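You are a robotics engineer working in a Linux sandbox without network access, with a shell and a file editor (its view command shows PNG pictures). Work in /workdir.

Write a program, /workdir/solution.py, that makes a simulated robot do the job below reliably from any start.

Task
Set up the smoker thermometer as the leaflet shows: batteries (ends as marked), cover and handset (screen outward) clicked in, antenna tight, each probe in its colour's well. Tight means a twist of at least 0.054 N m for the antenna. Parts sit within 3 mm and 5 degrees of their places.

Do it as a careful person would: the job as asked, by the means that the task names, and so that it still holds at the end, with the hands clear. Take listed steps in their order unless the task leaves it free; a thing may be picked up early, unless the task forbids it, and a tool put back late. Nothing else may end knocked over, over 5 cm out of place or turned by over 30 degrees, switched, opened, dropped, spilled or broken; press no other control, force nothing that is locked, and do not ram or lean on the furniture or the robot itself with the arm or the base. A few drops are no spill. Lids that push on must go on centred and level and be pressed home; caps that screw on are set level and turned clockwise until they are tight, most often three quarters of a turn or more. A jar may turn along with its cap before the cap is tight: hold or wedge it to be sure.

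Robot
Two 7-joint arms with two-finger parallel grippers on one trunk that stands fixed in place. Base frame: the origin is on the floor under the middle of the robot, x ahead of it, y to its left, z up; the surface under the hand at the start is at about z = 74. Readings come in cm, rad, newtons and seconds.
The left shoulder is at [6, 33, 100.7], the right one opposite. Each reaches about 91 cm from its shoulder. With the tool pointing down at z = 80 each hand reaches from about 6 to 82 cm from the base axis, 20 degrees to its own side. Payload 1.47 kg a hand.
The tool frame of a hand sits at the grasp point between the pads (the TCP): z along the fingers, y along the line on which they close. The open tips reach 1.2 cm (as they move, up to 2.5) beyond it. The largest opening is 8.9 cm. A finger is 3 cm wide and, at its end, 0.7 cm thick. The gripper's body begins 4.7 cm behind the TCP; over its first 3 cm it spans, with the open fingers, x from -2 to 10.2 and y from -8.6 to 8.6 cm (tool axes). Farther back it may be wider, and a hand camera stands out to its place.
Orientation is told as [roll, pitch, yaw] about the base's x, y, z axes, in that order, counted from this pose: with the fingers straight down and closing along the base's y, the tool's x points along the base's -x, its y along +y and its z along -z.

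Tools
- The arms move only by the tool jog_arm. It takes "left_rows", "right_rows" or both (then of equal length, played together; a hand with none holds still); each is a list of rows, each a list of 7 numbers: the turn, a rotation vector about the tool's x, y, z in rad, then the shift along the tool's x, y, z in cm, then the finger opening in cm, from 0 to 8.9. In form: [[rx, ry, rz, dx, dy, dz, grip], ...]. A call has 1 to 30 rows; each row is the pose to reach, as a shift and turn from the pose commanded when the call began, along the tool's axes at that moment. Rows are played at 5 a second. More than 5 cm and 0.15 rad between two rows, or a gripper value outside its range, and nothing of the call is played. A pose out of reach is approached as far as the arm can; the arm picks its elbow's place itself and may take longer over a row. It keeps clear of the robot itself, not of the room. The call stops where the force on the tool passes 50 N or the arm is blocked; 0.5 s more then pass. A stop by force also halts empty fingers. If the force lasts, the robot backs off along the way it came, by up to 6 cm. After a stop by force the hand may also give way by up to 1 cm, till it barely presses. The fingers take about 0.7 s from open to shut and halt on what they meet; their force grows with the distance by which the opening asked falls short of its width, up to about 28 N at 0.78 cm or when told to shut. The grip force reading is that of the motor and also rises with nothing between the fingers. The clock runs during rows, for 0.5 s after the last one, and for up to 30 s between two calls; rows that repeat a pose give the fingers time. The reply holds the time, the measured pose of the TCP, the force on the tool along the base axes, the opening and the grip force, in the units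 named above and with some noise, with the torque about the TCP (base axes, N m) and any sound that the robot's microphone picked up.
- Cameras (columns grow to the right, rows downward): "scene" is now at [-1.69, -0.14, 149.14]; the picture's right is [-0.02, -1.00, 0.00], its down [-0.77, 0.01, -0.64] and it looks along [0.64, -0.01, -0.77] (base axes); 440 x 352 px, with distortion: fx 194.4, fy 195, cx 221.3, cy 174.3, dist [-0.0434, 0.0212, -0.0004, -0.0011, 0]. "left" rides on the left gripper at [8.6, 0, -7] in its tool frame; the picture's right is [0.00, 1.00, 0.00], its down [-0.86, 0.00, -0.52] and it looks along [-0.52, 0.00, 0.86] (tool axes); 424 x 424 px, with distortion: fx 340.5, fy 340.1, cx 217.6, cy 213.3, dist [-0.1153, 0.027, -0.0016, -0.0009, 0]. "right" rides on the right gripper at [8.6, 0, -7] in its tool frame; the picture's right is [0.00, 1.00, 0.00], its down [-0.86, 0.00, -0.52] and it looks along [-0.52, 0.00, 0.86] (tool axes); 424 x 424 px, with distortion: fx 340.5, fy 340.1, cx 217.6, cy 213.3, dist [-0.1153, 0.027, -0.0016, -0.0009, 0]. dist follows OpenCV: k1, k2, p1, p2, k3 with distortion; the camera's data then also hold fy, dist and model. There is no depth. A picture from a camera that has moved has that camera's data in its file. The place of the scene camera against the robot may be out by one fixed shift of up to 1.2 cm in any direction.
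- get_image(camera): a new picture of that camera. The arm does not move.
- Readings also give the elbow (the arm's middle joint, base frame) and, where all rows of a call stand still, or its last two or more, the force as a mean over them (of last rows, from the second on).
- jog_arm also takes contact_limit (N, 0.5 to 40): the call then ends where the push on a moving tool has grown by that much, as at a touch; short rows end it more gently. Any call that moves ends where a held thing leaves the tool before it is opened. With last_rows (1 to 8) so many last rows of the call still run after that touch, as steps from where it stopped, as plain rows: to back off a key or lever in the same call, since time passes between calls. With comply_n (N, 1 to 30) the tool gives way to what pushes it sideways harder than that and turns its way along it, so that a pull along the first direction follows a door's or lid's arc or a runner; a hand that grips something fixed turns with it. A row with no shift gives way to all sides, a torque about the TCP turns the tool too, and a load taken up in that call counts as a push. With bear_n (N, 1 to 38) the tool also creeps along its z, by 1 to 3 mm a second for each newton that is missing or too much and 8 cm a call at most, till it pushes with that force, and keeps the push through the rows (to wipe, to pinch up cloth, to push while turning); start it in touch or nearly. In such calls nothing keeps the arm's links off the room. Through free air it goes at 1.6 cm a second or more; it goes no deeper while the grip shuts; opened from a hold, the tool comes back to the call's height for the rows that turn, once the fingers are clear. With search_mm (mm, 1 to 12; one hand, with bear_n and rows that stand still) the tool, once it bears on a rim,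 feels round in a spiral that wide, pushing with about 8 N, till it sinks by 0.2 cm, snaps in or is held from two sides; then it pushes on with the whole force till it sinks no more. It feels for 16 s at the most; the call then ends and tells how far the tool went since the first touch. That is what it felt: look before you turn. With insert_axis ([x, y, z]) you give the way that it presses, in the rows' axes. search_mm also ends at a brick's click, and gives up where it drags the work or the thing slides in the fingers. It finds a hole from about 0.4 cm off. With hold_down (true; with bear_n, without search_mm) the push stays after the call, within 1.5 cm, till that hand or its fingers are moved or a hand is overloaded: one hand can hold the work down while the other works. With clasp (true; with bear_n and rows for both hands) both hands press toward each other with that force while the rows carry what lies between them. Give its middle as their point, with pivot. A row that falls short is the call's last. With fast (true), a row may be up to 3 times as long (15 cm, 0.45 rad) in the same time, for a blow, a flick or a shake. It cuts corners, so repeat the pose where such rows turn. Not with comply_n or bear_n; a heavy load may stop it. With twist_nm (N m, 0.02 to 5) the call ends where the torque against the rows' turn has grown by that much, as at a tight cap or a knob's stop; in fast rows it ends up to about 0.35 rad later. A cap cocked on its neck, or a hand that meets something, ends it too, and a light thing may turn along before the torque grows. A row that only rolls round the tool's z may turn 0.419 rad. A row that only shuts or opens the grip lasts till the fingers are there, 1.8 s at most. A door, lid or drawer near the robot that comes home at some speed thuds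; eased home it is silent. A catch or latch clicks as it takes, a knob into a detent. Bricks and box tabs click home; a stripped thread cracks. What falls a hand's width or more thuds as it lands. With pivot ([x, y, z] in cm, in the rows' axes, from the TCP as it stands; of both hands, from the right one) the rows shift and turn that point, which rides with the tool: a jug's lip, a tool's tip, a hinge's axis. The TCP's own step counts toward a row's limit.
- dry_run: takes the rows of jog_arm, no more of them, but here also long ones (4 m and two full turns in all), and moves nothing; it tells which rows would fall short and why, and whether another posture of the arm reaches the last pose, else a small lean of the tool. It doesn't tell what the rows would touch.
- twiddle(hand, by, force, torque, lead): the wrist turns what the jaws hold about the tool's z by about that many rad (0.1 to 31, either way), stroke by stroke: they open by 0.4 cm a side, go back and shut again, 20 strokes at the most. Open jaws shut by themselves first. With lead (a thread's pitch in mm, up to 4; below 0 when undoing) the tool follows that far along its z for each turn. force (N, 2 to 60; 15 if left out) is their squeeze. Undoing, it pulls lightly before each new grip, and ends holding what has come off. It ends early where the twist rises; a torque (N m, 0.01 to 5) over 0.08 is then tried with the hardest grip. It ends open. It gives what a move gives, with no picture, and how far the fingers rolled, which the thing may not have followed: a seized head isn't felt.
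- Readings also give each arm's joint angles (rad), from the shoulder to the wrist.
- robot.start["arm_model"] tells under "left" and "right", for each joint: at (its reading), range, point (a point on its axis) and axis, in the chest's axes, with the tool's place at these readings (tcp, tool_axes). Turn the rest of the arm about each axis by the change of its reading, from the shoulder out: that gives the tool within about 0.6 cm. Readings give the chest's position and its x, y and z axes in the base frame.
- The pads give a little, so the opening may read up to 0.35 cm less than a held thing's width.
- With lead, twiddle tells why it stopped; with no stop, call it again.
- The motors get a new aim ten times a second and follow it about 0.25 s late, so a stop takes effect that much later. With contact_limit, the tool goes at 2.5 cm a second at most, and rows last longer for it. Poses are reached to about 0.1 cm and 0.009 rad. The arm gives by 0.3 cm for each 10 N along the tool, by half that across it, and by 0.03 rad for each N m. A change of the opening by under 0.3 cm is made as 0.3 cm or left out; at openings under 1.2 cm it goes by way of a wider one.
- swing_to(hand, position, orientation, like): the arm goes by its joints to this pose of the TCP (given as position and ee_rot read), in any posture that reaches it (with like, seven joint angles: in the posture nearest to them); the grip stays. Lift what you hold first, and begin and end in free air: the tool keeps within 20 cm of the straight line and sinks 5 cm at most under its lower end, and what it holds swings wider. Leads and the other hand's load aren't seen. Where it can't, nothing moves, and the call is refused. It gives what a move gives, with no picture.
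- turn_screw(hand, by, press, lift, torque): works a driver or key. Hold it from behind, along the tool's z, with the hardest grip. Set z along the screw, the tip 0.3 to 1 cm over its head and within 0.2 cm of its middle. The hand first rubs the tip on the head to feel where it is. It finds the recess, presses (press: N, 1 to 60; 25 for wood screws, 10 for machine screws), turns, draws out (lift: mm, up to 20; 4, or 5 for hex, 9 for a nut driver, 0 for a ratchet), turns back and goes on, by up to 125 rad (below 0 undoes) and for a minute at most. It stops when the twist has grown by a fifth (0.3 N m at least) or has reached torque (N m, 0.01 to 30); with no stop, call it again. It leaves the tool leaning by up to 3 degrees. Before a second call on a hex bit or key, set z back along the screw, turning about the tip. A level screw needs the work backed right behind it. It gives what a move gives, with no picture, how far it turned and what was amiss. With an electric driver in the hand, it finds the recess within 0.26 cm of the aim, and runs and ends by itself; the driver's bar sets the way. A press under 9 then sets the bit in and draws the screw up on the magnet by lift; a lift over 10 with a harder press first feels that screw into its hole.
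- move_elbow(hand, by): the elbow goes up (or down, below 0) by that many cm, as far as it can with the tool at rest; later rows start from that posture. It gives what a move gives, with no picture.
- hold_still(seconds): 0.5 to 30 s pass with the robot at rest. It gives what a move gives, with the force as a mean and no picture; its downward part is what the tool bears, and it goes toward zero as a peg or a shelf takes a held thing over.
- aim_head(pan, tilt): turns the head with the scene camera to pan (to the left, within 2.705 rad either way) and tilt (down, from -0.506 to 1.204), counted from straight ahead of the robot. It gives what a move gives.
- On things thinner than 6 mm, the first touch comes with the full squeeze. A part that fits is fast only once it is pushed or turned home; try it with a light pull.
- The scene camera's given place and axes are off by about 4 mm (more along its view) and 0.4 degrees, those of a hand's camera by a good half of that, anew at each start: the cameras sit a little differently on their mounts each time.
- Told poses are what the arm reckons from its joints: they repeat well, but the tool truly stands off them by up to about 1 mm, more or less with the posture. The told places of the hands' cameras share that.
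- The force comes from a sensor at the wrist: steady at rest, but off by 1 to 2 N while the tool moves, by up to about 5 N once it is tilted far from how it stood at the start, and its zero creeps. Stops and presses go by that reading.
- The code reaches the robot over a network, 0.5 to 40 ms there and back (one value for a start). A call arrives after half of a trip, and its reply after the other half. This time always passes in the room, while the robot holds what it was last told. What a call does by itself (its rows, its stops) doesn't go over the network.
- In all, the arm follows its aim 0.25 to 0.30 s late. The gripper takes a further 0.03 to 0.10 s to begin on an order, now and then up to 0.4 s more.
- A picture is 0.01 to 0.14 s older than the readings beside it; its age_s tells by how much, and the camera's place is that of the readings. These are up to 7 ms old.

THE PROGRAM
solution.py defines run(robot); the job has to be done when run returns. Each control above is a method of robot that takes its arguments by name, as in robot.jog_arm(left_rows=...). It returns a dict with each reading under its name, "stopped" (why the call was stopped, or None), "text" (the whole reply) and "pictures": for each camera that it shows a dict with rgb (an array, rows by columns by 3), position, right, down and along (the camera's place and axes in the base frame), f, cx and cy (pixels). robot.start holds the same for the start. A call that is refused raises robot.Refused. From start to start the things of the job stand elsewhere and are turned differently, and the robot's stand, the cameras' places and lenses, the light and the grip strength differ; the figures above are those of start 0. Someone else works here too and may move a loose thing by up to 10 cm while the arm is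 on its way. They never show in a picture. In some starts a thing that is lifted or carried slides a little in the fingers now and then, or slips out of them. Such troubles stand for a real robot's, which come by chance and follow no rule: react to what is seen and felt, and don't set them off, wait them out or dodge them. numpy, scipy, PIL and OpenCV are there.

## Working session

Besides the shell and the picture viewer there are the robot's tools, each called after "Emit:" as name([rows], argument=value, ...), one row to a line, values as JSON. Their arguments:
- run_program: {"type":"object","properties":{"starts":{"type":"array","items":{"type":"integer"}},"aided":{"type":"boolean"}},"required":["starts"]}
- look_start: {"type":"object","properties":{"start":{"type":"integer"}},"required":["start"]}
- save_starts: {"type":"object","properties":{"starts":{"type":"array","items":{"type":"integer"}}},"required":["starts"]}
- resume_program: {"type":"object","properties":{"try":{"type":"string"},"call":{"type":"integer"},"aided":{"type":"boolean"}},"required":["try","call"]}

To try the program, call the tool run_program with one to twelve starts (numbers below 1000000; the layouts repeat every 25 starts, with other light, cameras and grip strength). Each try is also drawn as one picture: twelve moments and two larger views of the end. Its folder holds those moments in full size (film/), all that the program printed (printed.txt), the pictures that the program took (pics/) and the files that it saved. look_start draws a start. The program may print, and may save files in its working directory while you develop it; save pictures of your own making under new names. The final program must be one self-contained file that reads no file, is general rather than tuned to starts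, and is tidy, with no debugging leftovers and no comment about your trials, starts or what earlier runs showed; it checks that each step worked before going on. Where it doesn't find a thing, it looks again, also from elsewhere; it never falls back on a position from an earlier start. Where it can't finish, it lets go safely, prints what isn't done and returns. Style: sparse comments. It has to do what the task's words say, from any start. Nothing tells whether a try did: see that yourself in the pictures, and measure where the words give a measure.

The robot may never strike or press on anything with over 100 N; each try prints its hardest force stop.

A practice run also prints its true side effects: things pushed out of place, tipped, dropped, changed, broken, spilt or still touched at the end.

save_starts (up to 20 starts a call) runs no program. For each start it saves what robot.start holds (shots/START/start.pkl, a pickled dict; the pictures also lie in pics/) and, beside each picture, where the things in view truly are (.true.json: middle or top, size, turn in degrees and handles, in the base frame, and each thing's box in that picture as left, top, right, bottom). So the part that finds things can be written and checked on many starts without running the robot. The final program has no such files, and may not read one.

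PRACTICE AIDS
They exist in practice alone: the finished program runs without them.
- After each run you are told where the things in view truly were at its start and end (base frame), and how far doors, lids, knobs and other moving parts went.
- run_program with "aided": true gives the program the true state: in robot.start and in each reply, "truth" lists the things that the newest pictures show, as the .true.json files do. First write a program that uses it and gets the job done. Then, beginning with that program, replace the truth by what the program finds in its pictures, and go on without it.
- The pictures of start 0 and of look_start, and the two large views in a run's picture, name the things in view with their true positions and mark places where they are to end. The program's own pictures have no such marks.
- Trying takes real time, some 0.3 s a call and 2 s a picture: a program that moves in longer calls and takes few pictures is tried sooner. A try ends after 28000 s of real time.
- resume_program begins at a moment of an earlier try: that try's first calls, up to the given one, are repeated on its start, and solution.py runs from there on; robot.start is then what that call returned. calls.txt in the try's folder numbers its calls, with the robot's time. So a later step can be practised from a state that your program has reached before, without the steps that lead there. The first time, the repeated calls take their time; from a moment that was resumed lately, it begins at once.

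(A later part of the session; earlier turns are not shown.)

```bash
cd /workdir && cat src/d_vision.py src/e_parts.py
```

```text
# ---------------------------------------------------------------- pictures

def camera_pose(data):
    axes = Rotation.from_matrix(np.c_[data['right'], data['down'], data['along']]).as_matrix()
    return pose(axes, data['position'])


class View:
    """A picture from a hand's camera."""

    def __init__(self, data, arm):
        self.arm, self.width, self.tool = arm, arm.width, arm.pose
        self.raw = cv2.GaussianBlur(np.asarray(data['rgb'], np.float32), (0, 0), 0.6)
        self.size = np.array(self.raw.shape[1::-1])
        self.focal = np.array([data['f'], data.get('fy', data['f'])], float)
        self.centre = np.array([data['cx'], data['cy']], float)
        self.dist = np.array(data.get('dist', np.zeros(5)), float)
        self.region = True

    @property
    def pose(self):
        return self.tool @ self.arm.camera

    @property
    def rgb(self):
        return self.raw * self.arm.gains.astype(np.float32)

    def pixels(self, Q):
        """Pixels of points in the camera's frame."""
        xy = np.clip(Q[..., :2] / np.maximum(Q[..., 2:], 0.1), -1.3, 1.3)
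        k1, k2, p1, p2, k3 = self.dist
        r2 = (xy ** 2).sum(-1, keepdims=True)
        bent = xy * (1 + r2 * (k1 + r2 * (k2 + r2 * k3)) + 2 * (xy @ [p2, p1])[..., None]) + r2 * [p2, p1]
        return self.centre + self.focal * bent

    def project(self, P):
        return self.pixels(apply(inv(self.pose), P))

    def within(self, uv, margin=4):
        return ((uv >= margin) & (uv < self.size - 1 - margin)).all(-1)

    def rays(self, uv):
        K = np.array([[self.focal[0], 0, self.centre[0]], [0, self.focal[1], self.centre[1]], [0, 0, 1]])
        xy = cv2.undistortPoints(np.asarray(uv, float).reshape(-1, 1, 2), K, self.dist)[:, 0]
        return unit(np.c_[xy, np.ones(len(xy))] @ self.pose[:3, :3].T)

    def at_height(self, uv, z):
        eye, rays = self.pose[:3, 3], self.rays(uv)
        return eye + rays * ((z - eye[2]) / np.minimum(rays[:, 2], -0.05))[:, None]

    def sees(self, P, blocks):
        blocks = np.vstack([blocks, moved(self.tool, fingers(self.width))])
        return self.within(self.project(P)) & ~hidden(P, self.pose[:3, 3], blocks)

    def colours(self, P):
        return sample(self.rgb, self.project(P))

    def mask(self, tone):
        hsv = cv2.cvtColor(self.rgb, cv2.COLOR_RGB2HSV)
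        hsv[..., 0] = (hsv[..., 0] + 30) % 360 - 30
        ranges = [cv2.inRange(hsv, np.float32(low), np.float32(high)) for low, high in SHADES[tone]]
        return np.any(ranges, 0) & self.region

    def keep_to_changes(self, before, height):
        """Limits the masks to what differs from an earlier picture from the same place."""
        pixels = np.indices(self.size).T
        then = before.colours(self.at_height(pixels, height).reshape(*pixels.shape[:2], 3))
        now, then = (np.log(cv2.GaussianBlur(image.mean(2), (0, 0), 1) + 6) for image in (self.rgb, then))
        now, near = now - np.median(now - then), np.ones((3, 3), np.uint8)
        changed = np.maximum(cv2.erode(then, near) - now, now - cv2.dilate(then, near)) > 0.11
        self.region = cv2.morphologyEx(changed.view(np.uint8), cv2.MORPH_CLOSE, np.ones((7, 7), np.uint8)) > 0

    def shows(self, mask, P):
        return sample(mask.astype(np.float32), self.project(P))

    def hull(self, P):
        """The mask of the pixels that a convex thing covers."""
        mask = np.zeros(self.raw.shape[:2], np.uint8)
        Q = apply(inv(self.pose), P)
        Q = Q[Q[:, 2] > 1]
        if len(Q) > 2:
            cv2.fillConvexPoly(mask, cv2.convexHull(np.round(self.pixels(Q)).astype(np.int32)), 1)
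        return mask.view(bool)

    def paint(self, B):
        """The same for boxes, together with the fingers."""
        pixels = np.indices(self.size // 4).T
        enter, leave = ray_hits(self.pose[:3, 3], self.rays(4 * pixels + 1.5),
                                np.vstack([B, moved(self.tool, fingers(self.width))]))
        mask = (leave > np.maximum(enter, 0)).any(1).reshape(pixels.shape[:2])
        return cv2.resize(mask.astype(np.float32), self.raw.shape[1::-1]) > 0.1


def filled(mask):
    out = mask.astype(np.uint8)
    cv2.drawContours(out, cv2.findContours(out, cv2.RETR_EXTERNAL, cv2.CHAIN_APPROX_SIMPLE)[0], -1, 1, -1)
    return out > 0


def blobs(mask, least):
    """The patches of a mask, each as its own mask, its middle and its area."""
    mask = cv2.morphologyEx(filled(mask).view(np.uint8), cv2.MORPH_OPEN, np.ones((3, 3), np.uint8))
    _, labels, stats, middles = cv2.connectedComponentsWithStats(mask)
    return [(labels == i, middles[i], stats[i, 4]) for i in np.argsort(-stats[:, 4]) if i and stats[i, 4] >= least]


def halves(blob):
    """A patch cut in two across and along, in case that it is two things that touch."""
    pixels = np.indices(blob.shape[::-1]).T
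    offsets = pixels - pixels[blob].mean(0)
    axes = np.linalg.eigh(np.cov(offsets[blob].T))[1].T
    return [half for axis in (*axes, *-axes) for half in blobs(blob & (offsets @ axis > 0), 40)[:1]]


def crossing(eyes, rays):
    """The point nearest to the rays, and how far they miss it."""
    across = [np.eye(3) - np.outer(ray, ray) for ray in rays]
    point = np.linalg.lstsq(np.vstack(across), np.concatenate([A @ e for A, e in zip(across, eyes)]), rcond=None)[0]
    return point, max(np.linalg.norm(A @ (point - e)) for A, e in zip(across, eyes))


def sample(image, uv):
    uv = np.asarray(uv, np.float32)
    flat = uv.reshape(-1, uv.shape[-2], 2)
    out = cv2.remap(image, flat, None, cv2.INTER_LINEAR, borderMode=cv2.BORDER_REPLICATE)
    return out.reshape(uv.shape[:-1] + image.shape[2:])


# ---------------------------------------------------------------- fitting shapes to edges

def hull_edges(piece, C, focal):
    """Points on the outline of a convex piece with their tangents and outward directions."""
    Q = apply(C, piece.points)
    if Q[:, 2].min() < 1.5:
        return None
    flat = Q[:, :2] / Q[:, 2:] * focal
    a = cv2.convexHull(flat.astype(np.float32), returnPoints=False)[:, 0]
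    b = np.roll(a, -1)
    side = flat[b] - flat[a]
    length = np.linalg.norm(side, axis=1) + 1e-9
    ends = np.cumsum(length)
    n = int(np.clip(ends[-1] / piece.spacing, 10, 300))
    s = (np.arange(n) + 0.5) / n * ends[-1]
    before, k, after = (np.searchsorted(ends, (s + d) % ends[-1]) for d in (-2, 0, 2))
    keep = (unit(side[before]) * unit(side[after])).sum(1) > 0.7
    keep &= ~(piece.mute[a[k]] & piece.mute[b[k]])
    k, u = k[keep], 1 - ((ends[k] - s) / length[k])[keep]
    near, far = (1 - u) / Q[a[k], 2], u / Q[b[k], 2]
    tangent = piece.points[b[k]] - piece.points[a[k]]
    P = piece.points[a[k]] + tangent * (far / (near + far))[:, None]
    return np.stack([P, unit(tangent), unit(P - piece.points.mean(0))], 1), flat[a]


def band_edges(band, eye):
    """The same for the side of a cylinder round the z axis."""
    mid, half = np.arctan2(eye[1], eye[0]), np.arccos(min(band.radius / np.hypot(*eye[:2]), 1))
    rows = []
    for angle in (mid - half, mid + half):
        out = np.array([np.cos(angle), np.sin(angle), 0])
        rows += [(band.radius * out + z * Z, Z, out) for z in np.linspace(band.z0 + 0.3, band.z1 - 0.3, 10)]
    for angle in mid + half * np.linspace(-0.45, 0.45, 5):
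        out = np.array([np.cos(angle), np.sin(angle), 0])
        rows += [(band.radius * out + z * Z, np.cross(Z, out), s * Z) for z, s in ((band.z0, -1), (band.z1, 1))]
    return np.array(rows)


def outline(view, body, C, blocks):
    """The visible edge points of a body at C in the camera's frame.

    Each comes with its tangent, the way outward, its tone and, on a needle, the point across from it."""
    eye, edges, rings = inv(C)[:3, 3], [], []
    for piece in body.pieces:
        if isinstance(piece, Band):
            edges.append((piece, band_edges(piece, eye)))
        elif piece.normal is None or unit(eye - piece.points.mean(0)) @ piece.normal > 0.3:
            found = hull_edges(piece, C, view.focal)
            if found:
                edges.append((piece, found[0]))
                if piece.normal is None:
                    rings.append((piece, found[1]))
    rows = [np.zeros((0, 5, 3))]
    for piece, E in edges:
        Q = apply(C, E[:, 0])
        keep = view.within(view.pixels(Q))
        for other, ring in rings:
            if other is not piece and getattr(piece, 'normal', 0) is None and other.tone == piece.tone:
                side = unit(np.roll(ring, -1, 0) - ring)
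                d = (Q[:, :2] / Q[:, 2:] * view.focal)[:, None] - ring
                keep &= (side[:, 0] * d[..., 1] - side[:, 1] * d[..., 0]).min(1) < -2
        tone = np.broadcast_to(unit(np.array(TONES[piece.tone], float)), (len(E), 1, 3))
        twin = E[:, :1] * [-1, -1, 1] if piece.tone == 'needle' else E[:, :1]
        rows.append(np.concatenate([E, tone, twin], 1)[keep])
    E = np.concatenate(rows)
    return E[~hidden(E[:, 0], eye, np.vstack([body.blocks, moved(inv(C), blocks)]))] if len(E) else E


def steps(view, image, E, C, reach):
    """The edge points' pixels and normals, and the step in colour at each distance s along the normals."""
    uv, along, out = (view.pixels(apply(C, E[:, 0] + 0.01 * d)) for d in (0, E[:, 1], E[:, 2]))
    tangent = unit(along - uv)
    normal = tangent[:, ::-1] * [1, -1]
    normal *= np.sign((normal * (out - uv)).sum(1))[:, None]
    s = np.arange(-reach - 1, reach + 1.01, 0.5)

    def across(points):
        line = points[:, None] + s[:, None] * normal[:, None]
        profile = sum(sample(image, line + k * tangent[:, None]) for k in (-1.5, 0, 1.5)) / 3
        drop = profile[:, :-2] - profile[:, 2:]
        drop = (drop[:, :-2] + 2 * drop[:, 1:-1] + drop[:, 2:]) / 4
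        return np.where(E[:, 3].any(1)[:, None], (drop * E[:, None, 3]).sum(2), np.linalg.norm(drop, axis=2))

    drop, paired = across(uv), (E[:, 4] != E[:, 0]).any(1)
    if paired.any():
        drop[paired] = np.sqrt(drop[paired] * across(view.pixels(apply(C, E[:, 4])))[paired])
    return uv, normal, s[2:-2], drop


def trace(view, image, E, C, reach):
    """Looks across each edge point for the step in colour: its pixel, the normal and the strength."""
    uv, normal, s, drop = steps(view, image, E, C, reach)
    i = np.argmax((drop * (1 - 0.4 * (s / reach) ** 2))[:, 1:-1], 1) + 1
    k = np.arange(len(i))
    i = np.clip(i - 1 + np.argmax([drop[k, i + d] for d in (-1, 0, 1)], 0), 1, len(s) - 2)
    a, b, c = (drop[k, i + d] for d in (-1, 0, 1))
    offset = s[i] + 0.25 * (a - c) / np.minimum(a - 2 * b + c, -1e-6)
    found = (b >= a) & (b >= c) & (b > 3)
    return uv + np.where(found, offset, 0)[:, None] * normal, normal, np.minimum(b / 12, 1) * found


def align(targets, place, spread, reaches):
    """Finds the parameters x for which the bodies' outlines lie on the pictures' edges.

    A target is a view, a body and what may hide it; place(x) gives each body in its camera's frame.
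    Returns x and, for each target, how many points were looked for and how many were met."""
    spread = np.asarray(spread, float)
    x = np.zeros(len(spread))
    images = [view.rgb for view, _, _ in targets]
    covers = [moved(inv(view.pose), blocks) for view, _, blocks in targets]
    for reach in reaches:
        marks = []
        for (view, body, _), image, blocks, C in zip(targets, images, covers, place(x)):
            E = outline(view, body, C, blocks)
            marks.append((view, E[:, 0], *trace(view, image, E, C, reach)) if len(E) else None)
        if not any(marks):
            return x, np.zeros((len(targets), 2))

        def misses(x):
            return np.concatenate([((m[0].pixels(apply(C, m[1])) - m[2]) * m[3]).sum(1)
                                   for m, C in zip(marks, place(x)) if m])

        strength = np.concatenate([m[4] for m in marks if m])
        r = misses(x)
        J = np.stack([(misses(x + 1e-3 * d) - r) / 1e-3 for d in np.diag(spread)], 1)
        y = np.zeros(len(x))
        for scale in np.geomspace(reach / 2, max(reach / 6, 0.45), 6):
            w = strength / (1 + ((r + J @ y) / scale) ** 2)
            y = np.linalg.solve(J.T @ (J * w[:, None]) + np.eye(len(x)), -J.T @ (w * r) - x / spread)
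        x = x + y * spread
    met = iter((abs(r + J @ y) < 1.1) & (strength > 0))
    return x, np.array([(len(m[1]), sum(next(met) for _ in m[1])) if m else (0, 0) for m in marks], float)


def nudged(T, x, pivot):
    return pivot @ pose(rot(x[3:6]), x[:3]) @ inv(pivot) @ T


def fit(views, body, T, spread, blocks, reaches=(8, 5, 3, 2), pivot=None):
    """Refines a body's pose. The spread tells how far it may shift and turn in the pivot's frame."""
    pivot = shift(T[:3, 3]) if pivot is None else pivot
    targets = [(v, body, np.vstack([blocks, moved(v.tool, fingers(v.width))])) for v in views]
    cameras = [inv(v.pose) for v in views]
    x, counts = align(targets, lambda x: [C @ nudged(T, x, pivot) for C in cameras], spread, reaches)
    return nudged(T, x, pivot), counts


def agreement(counts, least=12):
    """The share of the outline that was met."""
    looked, met = np.reshape(counts, (-1, 2)).sum(0)
    return met / max(looked, least)


# ---------------------------------------------------------------- parts

Grasp = namedtuple('Grasp', 'tool width opening cost')
GRAZE = -0.12
NEUTRAL, ORANGE = (0.3, 0.33, 0.37), (0.63, 0.27, 0.1)


def spins(step):
    return [turn(a * DEG * Z) for a in range(0, 360, step)]


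def pinch(tip, direction, closing, width, spare, cost):
    """The grasp that has the middle of the fingertips at tip."""
    tool = frame(np.cross(closing, direction), direction, tip - tip_reach(width) * direction)
    return Grasp(tool, width, min(width + spare, OPEN), cost)


def end_grasps(width, heights, spare):
    """Grasps from the upper end of a rod; the fingers' lowest corner comes to one of the heights."""
    return [pinch((z + 1.5 * np.sin(tilt * DEG)) * Z, rot(tilt * DEG * Y) @ -Z, side * Y, width, spare,
                  tilt / 25 + rank / 2)
            for rank, z in enumerate(heights) for tilt in (0, 8, 16, 24, 32) for side in (1, -1)]


def cross_grasps(width, z0, z1, tilts, spares, depth=0.42):
    """Grasps across the stretch of a rod from z0 to z1."""
    out, line = [], np.outer(np.arange(z0, z1, 0.05), Z)
    for tilt, offset, side, spare in product(tilts, np.arange(-7, 8) * 0.4, (1, -1), spares):
        direction = rot(tilt * DEG * Y) @ -X
        tip = ((z0 + z1) / 2 + offset) * Z - (depth - 1.5 * abs(np.sin(tilt * DEG))) * X
        grasp = pinch(tip, direction, side * Y, width, spare, 0)
        Q = apply(inv(grasp.tool), line)
        pinched = line[(abs(Q[:, 0]) < 1.5) & (Q[:, 2] < tip_reach(width)), 2]
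        if len(pinched) > 16:
            cost = abs(pinched.mean() - (z0 + z1) / 2) / 2 + 30 / len(pinched) + 0.5 * (spare < max(spares))
            out.append(grasp._replace(cost=cost + 8 * (0.42 - depth)))
    return out


def length_grasps(length, middle, spares):
    """Grasps of a lying rod by its two ends."""
    return [pinch(np.array([-depth, offset, middle]), -X, side * Z, length, spare,
                  4 + abs(offset) + (spare < 1.5) - 5 * depth)
            for depth, offset, side, spare in product((0.45, 0.3, 0.15), (0, 0.5, -0.5, 1, -1), (1, -1), spares)]


def box_grasps(middle, half, costs, bite, tilts, spares, overhang=0.1):
    """Grasps of a box; costs holds the pairs of an approach direction and a closing axis."""
    out = []
    for (straight, closing), cost in costs.items():
        straight, closing = np.array(straight), np.array(closing)
        across = np.cross(straight, closing)
        depth, length, width = (half @ abs(a) for a in (straight, across, 2 * closing))
        room = int(max(length - 1.5 + overhang, 0) / 0.8)
        for k, tilt, side, spare in product(range(-room, room + 1), tilts, (1, -1), spares):
            reach = min(bite - depth, depth - 0.3 - 1.5 * abs(np.sin(tilt * DEG)))
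            direction = rot(tilt * DEG * closing) @ straight
            tip = middle + reach * straight + 0.8 * k * across
            if length < 1.5:
                tip = tip + 0.5 * bite * np.tan(tilt * DEG) * np.cross(closing, straight)
            out.append(pinch(tip, direction, side * closing, width, spare,
                             cost + abs(k) / 2 + abs(tilt) / 25 + 0.5 * (spare < max(spares))))
    return out


class Part:
    """A loose part.

    core: the corners of the piece by whose tone it is found; shape: boxes round it; rests: the ways
    it may lie, the safest first; flip_axes: half turns that leave the core as it is; marks: points,
    with the way they face and their colour, that tell those flips apart; turns: turns about z that
    change nothing; seat: its place in the dock's frame; entry and rim: its height over the seat when
    it has gone in freely and when it has missed; play: how far it may be off and still go in; snug:
    its opening has to be felt for; proof: the likeness that shows it to be seated.

    While the job runs it lies at place, or at held in the tool frame of its holder. lead: where to
    search for it; stands: its holders on the board; source: where it was picked up; margin: the
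    clearance that a grasp has to have; faint: it lies on something of its own tone.
    """
    turns, marks, round, large, snug, proof = [np.eye(4)], [], False, False, False, 0.6

    def __init__(self, name, seat, lead):
        self.name, self.seat, self.lead = name, seat, np.array(lead, float)
        self.place = self.holder = self.held = self.source = None
        self.stands, self.views, self.failed = [], [], []
        self.done = self.clicked = self.faint = False
        self.margin = GRAZE
        self.middle = (self.core.min(0) + self.core.max(0)) / 2
        self.flips = [shift(self.middle) @ turn(np.pi * axis) @ shift(-self.middle) for axis in self.flip_axes]

    @property
    def pose(self):
        return self.holder.aim @ self.held if self.holder else self.place

    def keep_clearer(self):
        self.margin = max(self.margin, 0) + 0.15

    def facing(self, T):
        """The way that the side faces from which the part has to be seen, if there is one."""
        return None

    def levelled(self, T):
        """The same pose, for a round part with its y axis level."""
        if not self.round:
            return T
        y = np.cross(Z, T[:3, 2]) if abs(T[2, 2]) < 0.995 else Y
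        return frame(np.cross(y, T[:3, 2]), T[:3, 2], T[:3, 3])


class Battery(Part):
    """Its z axis points to the white plus end."""
    tone, round, turns, flip_axes = 'green', True, spins(5), [0 * Y, Y]
    core = lathe((0.7, -2.5), (0.7, 1.0))
    shape = boxes((-0.7, 0.7, -0.7, 0.7, -2.5, 2.5))
    body = Body([Band(0.7, -2.5, 1.0, 'green'), Band(0.7, 1.0, 2.45, 'any')], boxes())
    marks = [(p, unit(p * [1, 1, 0]), NEUTRAL) for p in lathe((0.7, 1.4), (0.7, 1.7), (0.7, 2.0))]
    rests = [rot(90 * DEG * Y)]
    grasps = (cross_grasps(1.4, -2.4, 2.4, (0, 8, -8, 18, -18, 30, -30, 45, -45), (1.5, 0.6))
              + cross_grasps(1.4, -2.4, 2.4, (0, 12, -12), (0.9,), 0.24) + length_grasps(5.0, 0, (1.6, 0.8)))
    entry, rim, play = 0.55, 1.5, 0.14


class Cover(Part):
    """Its x axis is the long one and its tab points along z."""
    tone, large, turns, flip_axes = 'dark', True, [np.eye(4), turn(np.pi * Z)], [0 * X, X]
    shape = boxes((-5, 5, -3, 3, -0.1, 0.1), (-1.7, 1.7, -0.7, 0.7, 0.1, 1.4),
                  (4.2, 4.55, -2.55, 2.55, -0.8, -0.1), (-4.55, -4.2, -2.55, 2.55, -0.8, -0.1))
    core = corners(shape)[0]
    body = Body([solid(P, 'any' if i == 1 else 'dark') for i, P in enumerate(corners(shape))], shape)
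    rests = [np.eye(3), rot(25 * DEG * X), rot(-25 * DEG * X)]
    grasps = (box_grasps(0.75 * Z, shape[1, 4], {((0, 0, -1), (0, 1, 0)): 0, ((0, 0, -1), (1, 0, 0)): 1},
                         1.0, (0, 8, -8, 16, -16), (2.4, 1.2))
              + box_grasps(0 * Z, np.array([4, 3, 1.0]), {((0, 0, 1), (0, 1, 0)): 2}, 1.4, (0,), (2.4,)))
    entry, rim, play, snug = 0.13, 0.72, 0.2, True


class Antenna(Part):
    """Its origin is at the threaded end."""
    tone, round, turns, flip_axes = 'dark', True, spins(10), [0 * Y, Y]
    core = lathe((0.63, 0), (0.63, 7.8))
    shape = boxes((-0.9, 0.9, -0.9, 0.9, 0, 2.3), (-0.63, 0.63, -0.63, 0.63, 2.3, 7.8))
    body = Body([solid(lathe((0.9, 0), (0.9, 2.2), (0.63, 2.7)), 'dark', None, 4),
                 solid(lathe((0.63, 2.2), (0.63, 7.2), (0.4, 7.8)), 'dark', None, 4)], boxes())
    rests = [rot(93 * DEG * Y), np.eye(3)]
    grasps = end_grasps(1.27, (4.4, 3.2), 2.2) + cross_grasps(1.27, 2.8, 7.2, range(-60, 46, 15), (1.6, 0.6))
    grasps = [g for g in grasps if gap(moved(g.tool, gripper(g.width)), boxes((-0.9, 0.9, -0.9, 0.9, 0, 2.5))) > 0]
    grasps += cross_grasps(1.8, 0.2, 2.2, range(-45, 46, 15), (1.6, 0.6), 0.25) + length_grasps(7.8, 3.9, (0.9,))
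    entry, rim, play, snug = 0.5, 0.9, 0.2, True


class Probe(Part):
    """Its origin is at the needle's point."""
    round, turns, flip_axes = True, spins(10), [0 * Y, Y]
    core = lathe((0.45, 8.8), (0.75, 9.0), (0.75, 11.7), (0.5, 12.1))
    shape = boxes((-0.75, 0.75, -0.75, 0.75, 8.8, 12.1), (-0.2, 0.2, -0.2, 0.2, 0, 8.8))
    rests = [rot(86 * DEG * Y), np.eye(3)]
    grasps = (end_grasps(1.5, (9.4,), 1.2) + cross_grasps(1.5, 9, 11.7, range(-45, 46, 15), (1.6, 0.6))
              + cross_grasps(1.5, 9, 11.7, range(-45, 46, 15), (0.7,), 0.2))
    entry, rim, play, proof = 0.0, 8.8, 0.3, 0.3

    def __init__(self, colour):
        super().__init__(f'{colour} probe', shift(WELLS[colour] - 8.8 * Z), (4.5, -22.5, 10.8))
        self.tone = colour
        self.stands = [shift([4.5, -16.5 - 4 * k, 0.4]) for k in range(4)]
        needle = solid(lathe((0.02, 0), (0.2, 0.8), (0.2, 8.8)), 'needle', lambda P: P[:, 2] > 8, 4)
        self.body = Body([solid(self.core, colour, None, 4), needle], boxes((-0.55, 0.55, -0.55, 0.55, 9, 11.7)))


class Handset(Part):
    """Its screen faces -x and lies toward +z, above the buttons."""
    tone, large, flip_axes = 'orange', True, [0 * X, X, Y, Z]
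    shape = boxes((-0.9, 0.9, -2.8, 2.8, -3.9, 3.9))
    core = chamfered(shape, 0.2)
    body = Body([solid(core, 'orange')], boxes())
    marks = [(np.array([x, y, z]), np.sign(x) * X, NEUTRAL if x < 0 < z else ORANGE)
             for x in (-0.9, 0.9) for y in (-0.8, 0.8) for z in (-2.2, -1.9, 1.9, 2.2)]
    rests = [rot(90 * DEG * Y), np.eye(3), rot(90 * DEG * X)]
    grasps = box_grasps(0 * Z, shape[0, 4], {
        (tuple(s * d), tuple(c)): cost for s in (1, -1) for d, c, cost in (
            (X, Y, 0), (Z, Y, 0), (X, Z, 1.5), (Z, X, 1), (Y, X, 1))}, 1.7, (0, 12, -12, 24, -24), (2.2, 1.0))
    grasps += box_grasps(0 * Z, shape[0, 4], {((s, 0, 0), (0, 1, 0)): 3 for s in (1, -1)},
                         1.1, (0, 12, -12), (0.8,), 1.7)
    entry, rim, play, snug = 0.1, 1.5, 0.2, True

    def facing(self, T):
        return -T[:3, 0]
```

```bash
cd /workdir && cat src/f_recognition.py src/g_world.py
```

```text
# ---------------------------------------------------------------- recognising things

PADS = 1.5 * Z
# How a part may move between the pads: down, sideways and by a swing; last, the camera's error across.
SLIDES = np.array([(sink, *aside, error) for sink, aside, error in product(
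    np.arange(-3, 40) * 0.04, [(0, k * 0.025) for k in range(-20, 21)] + [(k * 0.05, 0) for k in range(-12, 13)],
    (0, -0.08, 0.08))])


def spot_dock(view):
    """The dock's pose, from the coloured wells, or None."""
    height = TABLE_Z + BOARD_THICKNESS + TOWER_TOP
    seen = {tone: [view.at_height(b[1], height)[0] for b in blobs(view.mask(tone), 20)[:12]] for tone in WELLS}
    best, most = None, 0.5
    for first, second in (('green', 'blue'), ('red', 'green')):
        for a, b, yaw in product(seen[first], seen[second], (0, -0.12, 0.12)):
            if abs(np.linalg.norm(a - b) - np.linalg.norm(WELLS[first] - WELLS[second])) < 0.7:
                T = frame(rot(yaw * Z) @ np.cross(a - b, Z), Z, a) @ shift(-WELLS[first])
                T, counts = fit([view], dock_body(False), T, (2, 2, 0.002, 0.002, 0.002, 0.2), boxes(),
                                (14, 10, 6, 3, 2))
                if agreement(counts, 80) > most:
                    best, most = T, agreement(counts, 80)
    return best


def calibrate(arm, views, dock):
    """Fits the dock and the camera's seat on the hand to several pictures at once."""
    targets = [(v, dock_body(), moved(v.tool, fingers(v.width))) for v in views]

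    def place(x):
        camera = arm.camera @ pose(rot(x[9:]), x[6:9])
        return [inv(v.tool @ camera) @ nudged(dock, x, dock) for v in views]

    spread = (1, 1, 0.002, 0.002, 0.002, 0.05, 0.4, 0.4, 0.6, 0.006, 0.006, 0.006)
    x, counts = align(targets, place, spread, (14, 10, 6, 3, 2, 2))
    if agreement(counts) < 0.6:
        raise Trouble('the dock looks different from different sides')
    arm.camera = arm.camera @ pose(rot(x[9:]), x[6:9])
    return nudged(dock, x, dock)


def balance(arm, views, dock):
    """Sets the camera's gains so that the dock's deck is a fixed grey."""
    P = apply(dock, list(product(np.linspace(-1, 2, 4), np.r_[-11:2, 8:12], [DECK])))
    blocks = moved(dock, DOCK_TOP)
    arm.gains = arm.gains * 70 / np.median(np.vstack([v.colours(P)[v.sees(P, blocks)] for v in views]), 0)


def plus_side(views, dock, slot):
    """Which way along y the mark in a slot has its plus end: the end that is not green."""
    blocks, votes = moved(dock, np.vstack([DOCK_BASE, DOCK_TOP])), 0.0
    P = apply(dock, [(slot, y, BAY_FLOOR + 0.02) for y in (3.3, 5.75)])
    for view in views:
        votes += (view.sees(P, blocks) * (2 * view.shows(view.mask('green'), P) - 1)) @ [1, -1]
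    return 1 if votes > 0 else -1


def spot_leaflet(views, board):
    """The pose of the leaflet that stands behind the board, or None."""
    def rim(by):
        foot = [(x, -14.1 + by, 0) for x in np.linspace(-20, 20, 21)]
        return apply(LEAFLET_FACE, foot + [(s * (21 - by), y, 0) for s in (1, -1) for y in range(-13, -6)])

    tries = np.array([board @ pose(rot(yaw * DEG * Z), (x, y, -BOARD_THICKNESS)) for x, y, yaw in product(
        np.arange(22.5, 38, 0.7), np.arange(-16, 17, 1.0), range(-14, 15, 2))])
    blocks, scores = moved(board, np.vstack([FLOORS[:1], DOCK_TOP, FIXTURES])), np.zeros(len(tries))
    for view in views:
        usable = ~view.paint(blocks)
        paper = view.mask('paper') & usable
        inside, outside = (rim(by) @ tries[:, :3, :3].transpose(0, 2, 1) + tries[:, None, :3, 3] for by in (0.6, -0.8))
        both = view.within(view.project(inside)) & view.within(view.project(outside))
        scores += (both * view.shows(paper, inside) * view.shows(usable & ~paper, outside)).sum(1)
    tent = [(x, y, z) for y in (-21, 21) for x, z in ((-9.65, 0), (9.65, 0), (0, 26.5))]
    T, counts = fit(views, Body([solid(tent, 'paper')], boxes()), tries[scores.argmax()],
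                    (1, 1, 0.002, 0.002, 0.002, 0.05), blocks)
    return T if counts[:, 1].sum() > 25 else None


def overlap(part, T, sightings):
    """How well the core's outline covers the patches that were seen."""
    shared = whole = 0
    for view, blob, usable in sightings:
        covered = view.hull(apply(T, part.core)) & usable
        shared += np.count_nonzero(covered & blob)
        whole += np.count_nonzero(covered | blob)
    return shared / max(whole, 1)


def mismatch(part, T, views, blocks):
    """How far the colours at a part's marks are from what they should be."""
    misses = []
    for view in views:
        points, normals, colours = map(np.array, zip(*part.marks))
        P = apply(T, points)
        facing = (normals @ T[:3, :3].T * unit(view.pose[:3, 3] - P)).sum(1) > 0.3
        rgb = view.colours(P)
        dimness = 1 - rgb.max(1) / (1.2 * view.colours(apply(T, [part.middle])).max() + 1)
        miss = abs(rgb / (rgb.sum(1, keepdims=True) + 1) - colours).sum(1) + 0.3 * np.maximum(dimness, 0)
        misses += list(np.minimum(miss, 0.4)[facing & view.sees(P, blocks)])
    return np.mean(misses) if misses else 0.15


def likeness(part, T, counts, views, blocks):
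    """From 0 to 1: how well both the edges and the tone bear out a fitted pose."""
    P = apply(T, part.middle + np.vstack([k * (part.core - part.middle) for k in (0.3, 0.55, 0.8)]))
    tones = np.concatenate([v.shows(filled(v.mask(part.tone)), P)[v.sees(P, blocks)] for v in views])
    return agreement(counts) * min(1, 1.2 * tones.sum() / max(len(tones), 5))


def rough_poses(part, views, usable, spot, radius):
    """Poses that roughly explain the patches of the part's tone near a spot."""
    size, options = np.ptp(part.core, axis=0).max(), []
    for view, mask in zip(views, usable):
        eye = view.pose[:3, 3]
        patches = blobs(view.mask(part.tone) & mask, 40)[:12]
        whole = np.sort(np.ptp(part.core, axis=0))[1:].prod() * (view.focal[0] / np.linalg.norm(spot - eye)) ** 2
        patches += [half for blob, _, area in patches if 1.3 < area / whole < 3 for half in halves(blob)]
        found = [(view, blob, mask, view.rays(middle)[0]) for blob, middle, _ in patches]
        options.append([f for f in found if np.linalg.norm(np.cross(f[3], spot - eye)) < radius + size / 2])
    pairs = []
    for seen in product(*options):
        point, miss = crossing([f[0].pose[:3, 3] for f in seen], [f[3] for f in seen])
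        if miss < 0.4 + size / 6 and point[2] > TABLE_Z - 1.5:
            pairs.append((np.linalg.norm(point - spot), point, [f[:3] for f in seen]))
    poses = []
    for (_, point, sightings), rest in product(sorted(pairs, key=lambda p: p[0])[:5], part.rests):
        under = -((corners(part.shape) - part.middle) @ rest[2]).min()
        points = [point] + [np.mean([view.at_height(view.project(point), floor + under)[0] for view in views], 0)
                            for floor in TABLE_Z + np.cumsum([0, BOARD_THICKNESS, DECK])]
        yaws = [0] if part.round and rest[2, 2] > 0.99 else range(0, 180, 12)
        tries = [pose(rot(yaw * DEG * Z) @ rest, p) @ shift(-part.middle) for yaw in yaws for p in points]
        poses.append(max(((overlap(part, T, sightings), T) for T in tries), key=lambda p: p[0]))
    return [T for score, T in sorted(poses, key=lambda p: -p[0])[:4] if score > 0.3]


def refine(part, T, views, blocks, reaches, spread):
    """The fitted pose of a loose part and its likeness."""
    pivot = shift(apply(T, part.middle))
    if part.round and T[2, 2] > 0.995:
        spread = (*spread[:3], 0.003, 0.003, 0.003)
    pieces = [p._replace(tone='faint') if part.faint and p.tone == 'dark' else p for p in part.body.pieces]
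    T, counts = fit(views, Body(pieces, part.body.blocks), T, spread, blocks, reaches, pivot)
    return part.levelled(T), likeness(part, T, counts, views, blocks)


def settled(part, T, view, blocks, floors):
    """The pose laid exactly flat where it nearly rests on a floor, and then fitted to one close picture."""
    middle, P = apply(T, part.middle), corners(part.shape).reshape(-1, 3)
    up = np.eye(3)[abs(T[2, :3]).argmax()] * np.sign(T[2, abs(T[2, :3]).argmax()])
    flat = shift(middle) @ turn(np.cross(T[:3, :3] @ up, Z)) @ shift(-middle) @ T
    for floor in floors[:, 3, 2] + floors[:, 4, 2]:
        F = raised(flat, floor - apply(flat, P)[:, 2].min())
        lift = apply(F, P)[:, 2] - apply(T, P)[:, 2]
        if -0.22 < lift.min() and lift.max() < 0.42:
            T = F
    return refine(part, T, [view], blocks, (3, 2), (0.05, 0.05, 0.001, 0.0003, 0.0003, 0.02))[0]


def afloat(part, T, blocks, floors):
    """From 0 to 1: how far a pose is from resting on something."""
    return np.clip(abs(gap(moved(T, part.shape), np.vstack([blocks, floors]))) - 0.15, 0, 1)


def best_flip(part, T, views, blocks, floors):
    """The likeliest of the poses that share the core's outline, and its likeness."""
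    results = []
    for k, flip in enumerate(part.flips):
        F, score = refine(part, T @ flip, views, blocks, (6, 3, 2), (0.4, 0.4, 0.4, 0.1, 0.1, 0.1))
        doubt = 4 * mismatch(part, F, views, blocks) if part.marks else 0.5 * afloat(part, F, blocks, floors)
        results.append((score - doubt + 0.06 * F[2, 2] - 0.01 * k, F, score))
    return max(results, key=lambda r: r[0])[1:]


def recognise(part, views, spot, radius, guesses, blocks, ground, lookalikes):
    """The pose of the part near the spot, or None."""
    def possible(T):
        return min(gap(moved(T, part.shape[:1]), ground), gap(moved(T, part.shape), ground[:2])) > -0.5

    fits = [refine(part, T, views, blocks, (6, 4, 2), (0.4, 0.4, 0.2, 0.1, 0.1, 0.1)) for T in guesses]
    fits = [(F, score) for (F, score), T in zip(fits, guesses) if score > 0.62 and distance(F, T) < 1 and possible(F)]
    guessed = len(fits)
    if max([score for _, score in fits], default=0) < 0.88:
        usable = [~view.paint(lookalikes) for view in views]
        others = [refine(part, T @ flip, views, blocks, (14, 9, 5, 3, 2), spread)
                  for T in rough_poses(part, views, usable, spot, radius)
                  for flip in part.flips[:1 if isinstance(part, Handset) else None]
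                  for spread in ((1, 1, 1, 0.25, 0.25, 0.25), (1, 1, 0.02, 0.002, 0.002, 0.25))]
        fits += [(F, score - 0.05 - 0.2 * afloat(part, F, blocks, ground)) for F, score in others if possible(F)]
    if not fits:
        return None
    k = np.argmax([score for _, score in fits])
    if k < guessed and not part.marks:
        return fits[k][0]
    T, score = best_flip(part, fits[k][0], views, blocks, ground)
    return T if score > 0.52 and possible(T) else None


def held_pose(part, view, blocks):
    """A large held part's pose in the tool's frame from that hand's own picture, or None."""
    C = inv(view.arm.camera) @ part.held
    E = outline(view, part.body, C, moved(inv(view.pose), np.vstack([blocks, moved(view.tool, fingers(view.width))])))
    if len(E) < 20:
        return None
    E[:, 3] = 0
    uv, normal, s, drop = steps(view, 32 * np.sqrt(view.rgb), E, C, 45)
    peaks = np.clip((drop - 3) / 12, 0, 1) * (drop >= np.roll(drop, 1, 1)) * (drop >= np.roll(drop, -1, 1))
    strength = np.max([np.roll(peaks, k, 1) * (1 - (k / 9) ** 2) for k in range(-8, 9)], 0)
    down = unit(-view.tool[2, :3] * [1, 0, 1])
    R = Rotation.from_rotvec(np.outer(SLIDES[:, 2], Y)).as_matrix()
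    p = PADS - R @ PADS + SLIDES[:, [0, 1, 3]] @ [down, np.cross(Y, down), Y]
    P = apply(part.held, E[:, 0]) @ R.transpose(0, 2, 1) + p[:, None]
    across = ((view.pixels(apply(inv(view.arm.camera), P)) - uv) * normal).sum(2)
    support = np.mean([np.interp(d, s, row, 0, 0) for d, row in zip(across.T, strength)], 0)
    k = np.argmax(support - (SLIDES != 0) @ [0.08, 0.1, 0.15, 0] - abs(SLIDES) @ [0.12, 0.25, 0.8, 0.1])
    return pose(R[k], p[k] * [1, 0, 1]) @ part.held if support[k] > 0.5 else None


def slid_pose(part, T, tool, views, blocks):
    """The pose, near T, to which a part has slid between the pads of a tool."""
    pads, fits = tool @ shift(PADS), []
    for swing, sink in product((0, 0.25, -0.25, 0.5, -0.5), (0, 0.8)):
        F, counts = fit(views, part.body, nudged(T, [0, 0, sink, 0, swing, 0], pads),
                        (0.6, 0.03, 0.6, 0.002, 0.15, 0.002), blocks, (14, 9, 5, 3, 2), pads)
        fits.append((likeness(part, F, counts, views, blocks) - 0.1 * angle_between(F, T), F))
    score, F = max(fits, key=lambda f: f[0])
    if score < 0.45:
        raise Trouble(f"can't make out how the {part.name} lies in the fingers")
    if isinstance(part, Handset):
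        F = min((F @ flip for flip in part.flips), key=lambda G: mismatch(part, G, views, blocks))
    return F


# ---------------------------------------------------------------- the room

class World:
    """The robot, what it knows of the room, and how it looks for things."""

    def __init__(self, robot):
        self.robot, self.last = robot, robot.start
        self.arms = [Arm(self, 'left'), Arm(self, 'right')]
        self.dock = self.board = None
        self.leaflet = boxes()
        self.parts, self.views, self.bare_views = [], [], []
        self.clicks, self.bay_open, self.sharing = 0, True, False

    def call(self, name, **arguments):
        try:
            self.last = getattr(self.robot, name)(**arguments)
        except self.robot.Refused as error:
            raise Refusal(str(error)) from error
        heard = ' '.join(line for line in self.last['text'].splitlines() if line.startswith('heard'))
        self.clicks += 'snap' in heard or 'click' in heard
        return self.last

    def other(self, arm):
        return self.arms[arm is self.arms[0]]

    @property
    def floors(self):
        return moved(self.board, FLOORS)

    @property
    def ground(self):
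        return np.vstack([self.floors, moved(self.dock, np.vstack([DOCK_BASE, DOCK_TOP[:1]]))])

    def loose(self, *without):
        known = [p for p in self.parts if p.place is not None and not p.holder and p not in without]
        return np.vstack([boxes()] + [moved(p.place, p.shape) for p in known])

    def fixed(self):
        return np.vstack([moved(self.dock, np.vstack([DOCK_BASE, DOCK_TOP])), moved(self.board, FIXTURES),
                          self.leaflet])

    def solids(self, *without):
        return np.vstack([self.fixed(), self.loose(*without)])

    def obstacles(self, arm):
        if self.dock is None:
            return UNEXPLORED
        other = self.other(arm)
        unseen = [moved(self.board @ shift(p.lead), boxes((-3, 3, -8, 8, -12, 2.5)))
                  for p in self.parts if p.pose is None]
        return np.vstack([self.solids(), self.floors, moved(self.board, WALLS), other.solids(other.aim), *unseen])

    def make_room(self, arm):
        other = self.other(arm)
        if not self.sharing and distance(other.aim, other.home) > 1:
            self.sharing = True
            try:
                other.travel(other.home)
            finally:
                self.sharing = False

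    def viewpoints(self, arm, point, way, marks, unlike, facing):
        """Tool poses from which the point is seen from about that far, each with a cost."""
        blocks = boxes() if self.dock is None else self.solids()
        blocks = np.vstack([blocks] + [a.solids(a.aim) for a in self.arms if a.part])
        for yaw, pitch, farther in product(range(0, 360, 30), (-15, 0, 15, 30), (0, 6, 13)):
            R = pointing_down(yaw * DEG, pitch * DEG)
            sight = R @ arm.camera[:3, :3] @ unit(np.array([0, -0.08, 1]))
            eye = point - (way + farther) * sight
            T = pose(R, eye - R @ arm.camera[:3, 3])
            if T[2, 3] > TABLE_Z + 16.5 and arm.chain.slack(T) > 1.5:
                apart = np.arccos([min(1, sight @ unit(point - v.pose[:3, 3])) for v in unlike])
                alike = np.interp(apart, (0, 0.25, 0.72), (1.5, 0.47, 0)).sum()
                covered = hidden(marks, eye, blocks).mean() if len(marks) else 0
                covered += 0 if facing is None else max(0, 0.7 + sight @ facing)
                effort = distance(T, arm.aim) / 40 + angle_between(T, arm.aim) / 5
                yield 8 * alike + 6 * covered + farther / 8 + np.arccos(-sight[2]) + effort, arm, T

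    def look(self, point, way, marks=(), unlike=(), arms=None, facing=None):
        """A picture of the point that shows the marks, from another side than the views in unlike."""
        point = np.asarray(point, float)
        arms = arms or [arm for arm in self.arms if not arm.part]
        options = [o for arm in arms for o in self.viewpoints(arm, point, way, marks, unlike, facing)]
        tries = 0
        for _, arm, T in sorted(options, key=lambda o: o[0]):
            self.make_room(arm)
            if gap(moved(T, gripper(OPEN)), self.obstacles(arm)) > 2.5 and arm.chain.posture(T) is not None:
                try:
                    arm.travel(T)
                except Trouble:
                    tries += 1
                    if tries < 12:
                        continue
                    break
                arm.set_grip(OPEN)
                self.views.append(arm.picture())
                return self.views[-1]
        raise Trouble('found no place to look from')

    def views_of(self, point, way, marks, count, unlike=(), facing=None):
        """Pictures of the marks from different sides, out of the recent ones where they will do."""
        chosen, blocks = [], self.solids()
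        for view in sorted(self.views, key=lambda v: np.linalg.norm(v.pose[:3, 3] - point)):
            sight = unit(point - view.pose[:3, 3])
            if (len(chosen) < count and np.linalg.norm(point - view.pose[:3, 3]) < way + 9
                    and view.sees(marks, blocks).mean() > 0.9 and (facing is None or sight @ facing < -0.5)
                    and all(sight @ unit(point - v.pose[:3, 3]) < 0.85 for v in [*chosen, *unlike])):
                chosen.append(view)
        while len(chosen) < count:
            chosen.append(self.look(point, way, marks, [*chosen, *unlike], facing=facing))
        return chosen

    def find_dock(self):
        spots = [(61, 0), (58, 18), (58, -18), (45, 0), (50, 35), (50, -35)]
        if self.dock is not None:
            spots.insert(0, self.dock[:2, 3])
        earlier = []
        for x, y in spots * 2:
            earlier.append(self.look((x, y, TABLE_Z + 2), 47, unlike=earlier[-len(spots):-len(spots) + 1]))
            dock = spot_dock(earlier[-1])
            if dock is not None:
                self.set_dock(dock)
                return
        raise Trouble('the dock is nowhere to be seen')

    def set_dock(self, dock):
        for part in self.parts:
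            if part.done:
                part.place = dock @ inv(self.dock) @ part.place
        self.dock = dock

    def refit_dock(self, view, *hiding):
        blocks = np.vstack([self.loose(), *hiding])
        dock, counts = fit([view], dock_body(self.bay_open), self.dock, (0.5, 0.5, 0.002, 0.001, 0.001, 0.03),
                           blocks, (14, 8, 4, 2, 2))
        if counts[0, 0] > 40 and agreement(counts) < 0.5:
            raise DockMoved('the dock is not where it was')
        self.set_dock(dock)

    def check_dock(self):
        try:
            self.refit_dock(self.dock_views(1)[0])
        except DockMoved:
            self.find_dock()
            self.refit_dock(self.dock_views(1)[0])

    def dock_views(self, count):
        marks = apply(self.dock, oblong(-5, 2, -10, 10, DECK + 0.2))
        return self.views_of(apply(self.dock, (0, 2, DECK)), 31, marks, count)

    def survey(self):
        """Finds the dock and the leaflet and tunes both cameras."""
        self.dock, self.board, self.views = None, shift([0, 0, TABLE_Z + BOARD_THICKNESS]), []
        self.find_dock()
        self.board = self.dock
        self.leaflet = moved(self.board @ shift([24, 0, -BOARD_THICKNESS]), LEAFLET)
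        for arm in sorted(self.arms, key=lambda a: a is not self.views[-1].arm):
            views = [v for v in self.views[-1:] if v.arm is arm]
            middle = apply(self.dock, (0, 0, 3))
            marks = apply(self.dock, [(x, 4.5, 1.3) for x in SLOTS] + [well + 0.1 * Z for well in WELLS.values()])
            for _ in range(3):
                views.append(self.look(middle, 28, marks, views[-2:], [arm]))
            self.set_dock(calibrate(arm, views, self.dock))
            balance(arm, views, self.dock)
            self.board = self.dock
        wide = self.look(apply(self.board, (12, 0, 0)), 47, apply(self.board, [(15, y, 0) for y in (-15, 0, 15)]))
        leaflet = spot_leaflet([wide], self.board)
        if leaflet is None:
            leaflet = spot_leaflet(self.views, self.board)
        if leaflet is not None:
            self.leaflet = moved(leaflet, LEAFLET)

    def lookalikes(self, part, dock_too):
        """Boxes round the known things that may be taken for the part."""
        others = [p for p in self.parts if p.tone != part.tone and not isinstance(p, Handset)]
        on_dock = [WELL_MARKS[colour] for colour in WELLS if part.tone in (colour, 'orange')]
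        on_dock += [boxes()] + [DOCK_BASE, DOCK_TOP] * dock_too
        return np.vstack([self.loose(part, *others), self.leaflet, moved(self.dock, np.vstack(on_dock))])

    def inspect(self, part, spot, guesses=(), unlike=()):
        """Looks closely at a spot; tells whether the part is there."""
        marks = spot + ring(np.ptp(part.core, axis=0)[:2].max() / 2 + 1.2, 1.2 * Z, 8)
        try:
            part.views, part.faint = self.views_of(spot, 27, marks, 2, unlike), False
        except Trouble:
            return False
        part.place = recognise(part, part.views, spot, 4, guesses, self.solids(part), self.ground,
                               self.lookalikes(part, part.tone == 'dark'))
        return part.place is not None

    def inspect_dock(self, part):
        """Looks for a dark part on the dark dock, against earlier pictures; tells whether it is there."""
        if part.tone != 'dark' or not self.bare_views:
            return False
        part.views, part.faint, deck = [], True, apply(self.dock, DECK * Z)
        for before in self.bare_views:
            before.arm.travel(before.tool)
            before.arm.set_grip(OPEN)
            before.arm.line(before.arm.exactly(before.tool), rest=1)
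            part.views.append(before.arm.picture())
            part.views[-1].keep_to_changes(before, deck[2])
        part.place = recognise(part, part.views, deck, 12, [], self.solids(part), self.ground, self.leaflet)
        return part.place is not None

    def leads(self, part, view, thorough):
        """The spots where a picture shows patches that may be the part."""
        sizes, eye = np.sort(np.ptp(part.core, axis=0)), view.pose[:3, 3]
        mask = view.mask(part.tone) & ~view.paint(self.lookalikes(part, part.tone == 'dark' or not thorough))
        raised_places = grown(moved(self.board, FIXTURES[:1]), 1), grown(moved(self.dock, DOCK_TOP[:1]), 1)
        spots = []
        for _, middle, pixels in blobs(mask, 20):
            ray = view.rays(middle)
            enter, leave = ray_hits(eye, ray, np.vstack(raised_places))
            on_board = view.at_height(middle, self.board[2, 3] + 0.8)[0]
            for spot in [on_board, *(eye + np.outer(enter[enter < leave], ray))]:
                area = pixels * (np.linalg.norm(spot - eye) / view.focal[0]) ** 2 / (sizes[1] * sizes[2])
                if (0.1 if thorough else 0.25) < area < 2.6 and 24 < spot[0] < 92 and abs(spot[1]) < 66:
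                    spots.append(spot)
        return sorted(spots, key=lambda s: np.hypot(*(s - apply(self.board, part.lead))[:2]))[:5]

    def scan(self, part, area, thorough, tried, unlike):
        """Looks over an area, and closely at what may be the part; if thorough, once more from other sides."""
        point = apply(self.board, (*area, 0))
        try:
            unlike.append(self.views_of(point, 40, point + ring(6, 3.5 * Z, 8), 1, unlike[-1:])[0])
        except Trouble:
            return False
        for spot in self.leads(part, unlike[-1], thorough):
            before = [views for other, views in tried if np.linalg.norm(spot - other) < 2.5]
            if len(before) <= thorough:
                if self.inspect(part, spot, unlike=sum(before, [])):
                    return True
                tried.append((spot, part.views))
        return False

    def lose(self, part):
        """Keeps of a part's place no more than a lead for the search."""
        part.lead = apply(inv(self.board) @ part.pose, part.middle)
        if part.holder:
            part.holder.part = None
        part.place = part.holder = None

    def find(self, part):
        """Looks for a part where it should be, then where it may have fallen, then all over the table."""
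        groups = []
        if part.place is not None:
            groups.append([part.place])
            self.lose(part)
        lead = apply(self.board, part.lead)
        groups += [group for group in ([self.board @ T for T in part.stands], [self.dock @ part.seat])
                   if any(np.hypot(*(T[:2, 3] - lead[:2])) < 4 for T in group)]
        for group in groups + [[T] for g in groups if len(g) > 1 for T in g]:
            if self.inspect(part, np.mean([apply(T, part.middle) for T in group], 0), group):
                return
        if self.inspect_dock(part):
            return
        here = tuple(part.lead[:2])
        areas = sorted(AREAS, key=lambda area: np.linalg.norm(area - part.lead[:2]))
        tried, earlier = [], {area: [] for area in [here] + areas}
        for thorough, some in ((False, [here] + areas[:2]), (True, [here]), (False, areas[2:]), (True, areas)):
            if any(self.scan(part, area, thorough, tried, earlier[area]) for area in some):
                return
        raise Lost(f'the {part.name} is nowhere to be seen')
```

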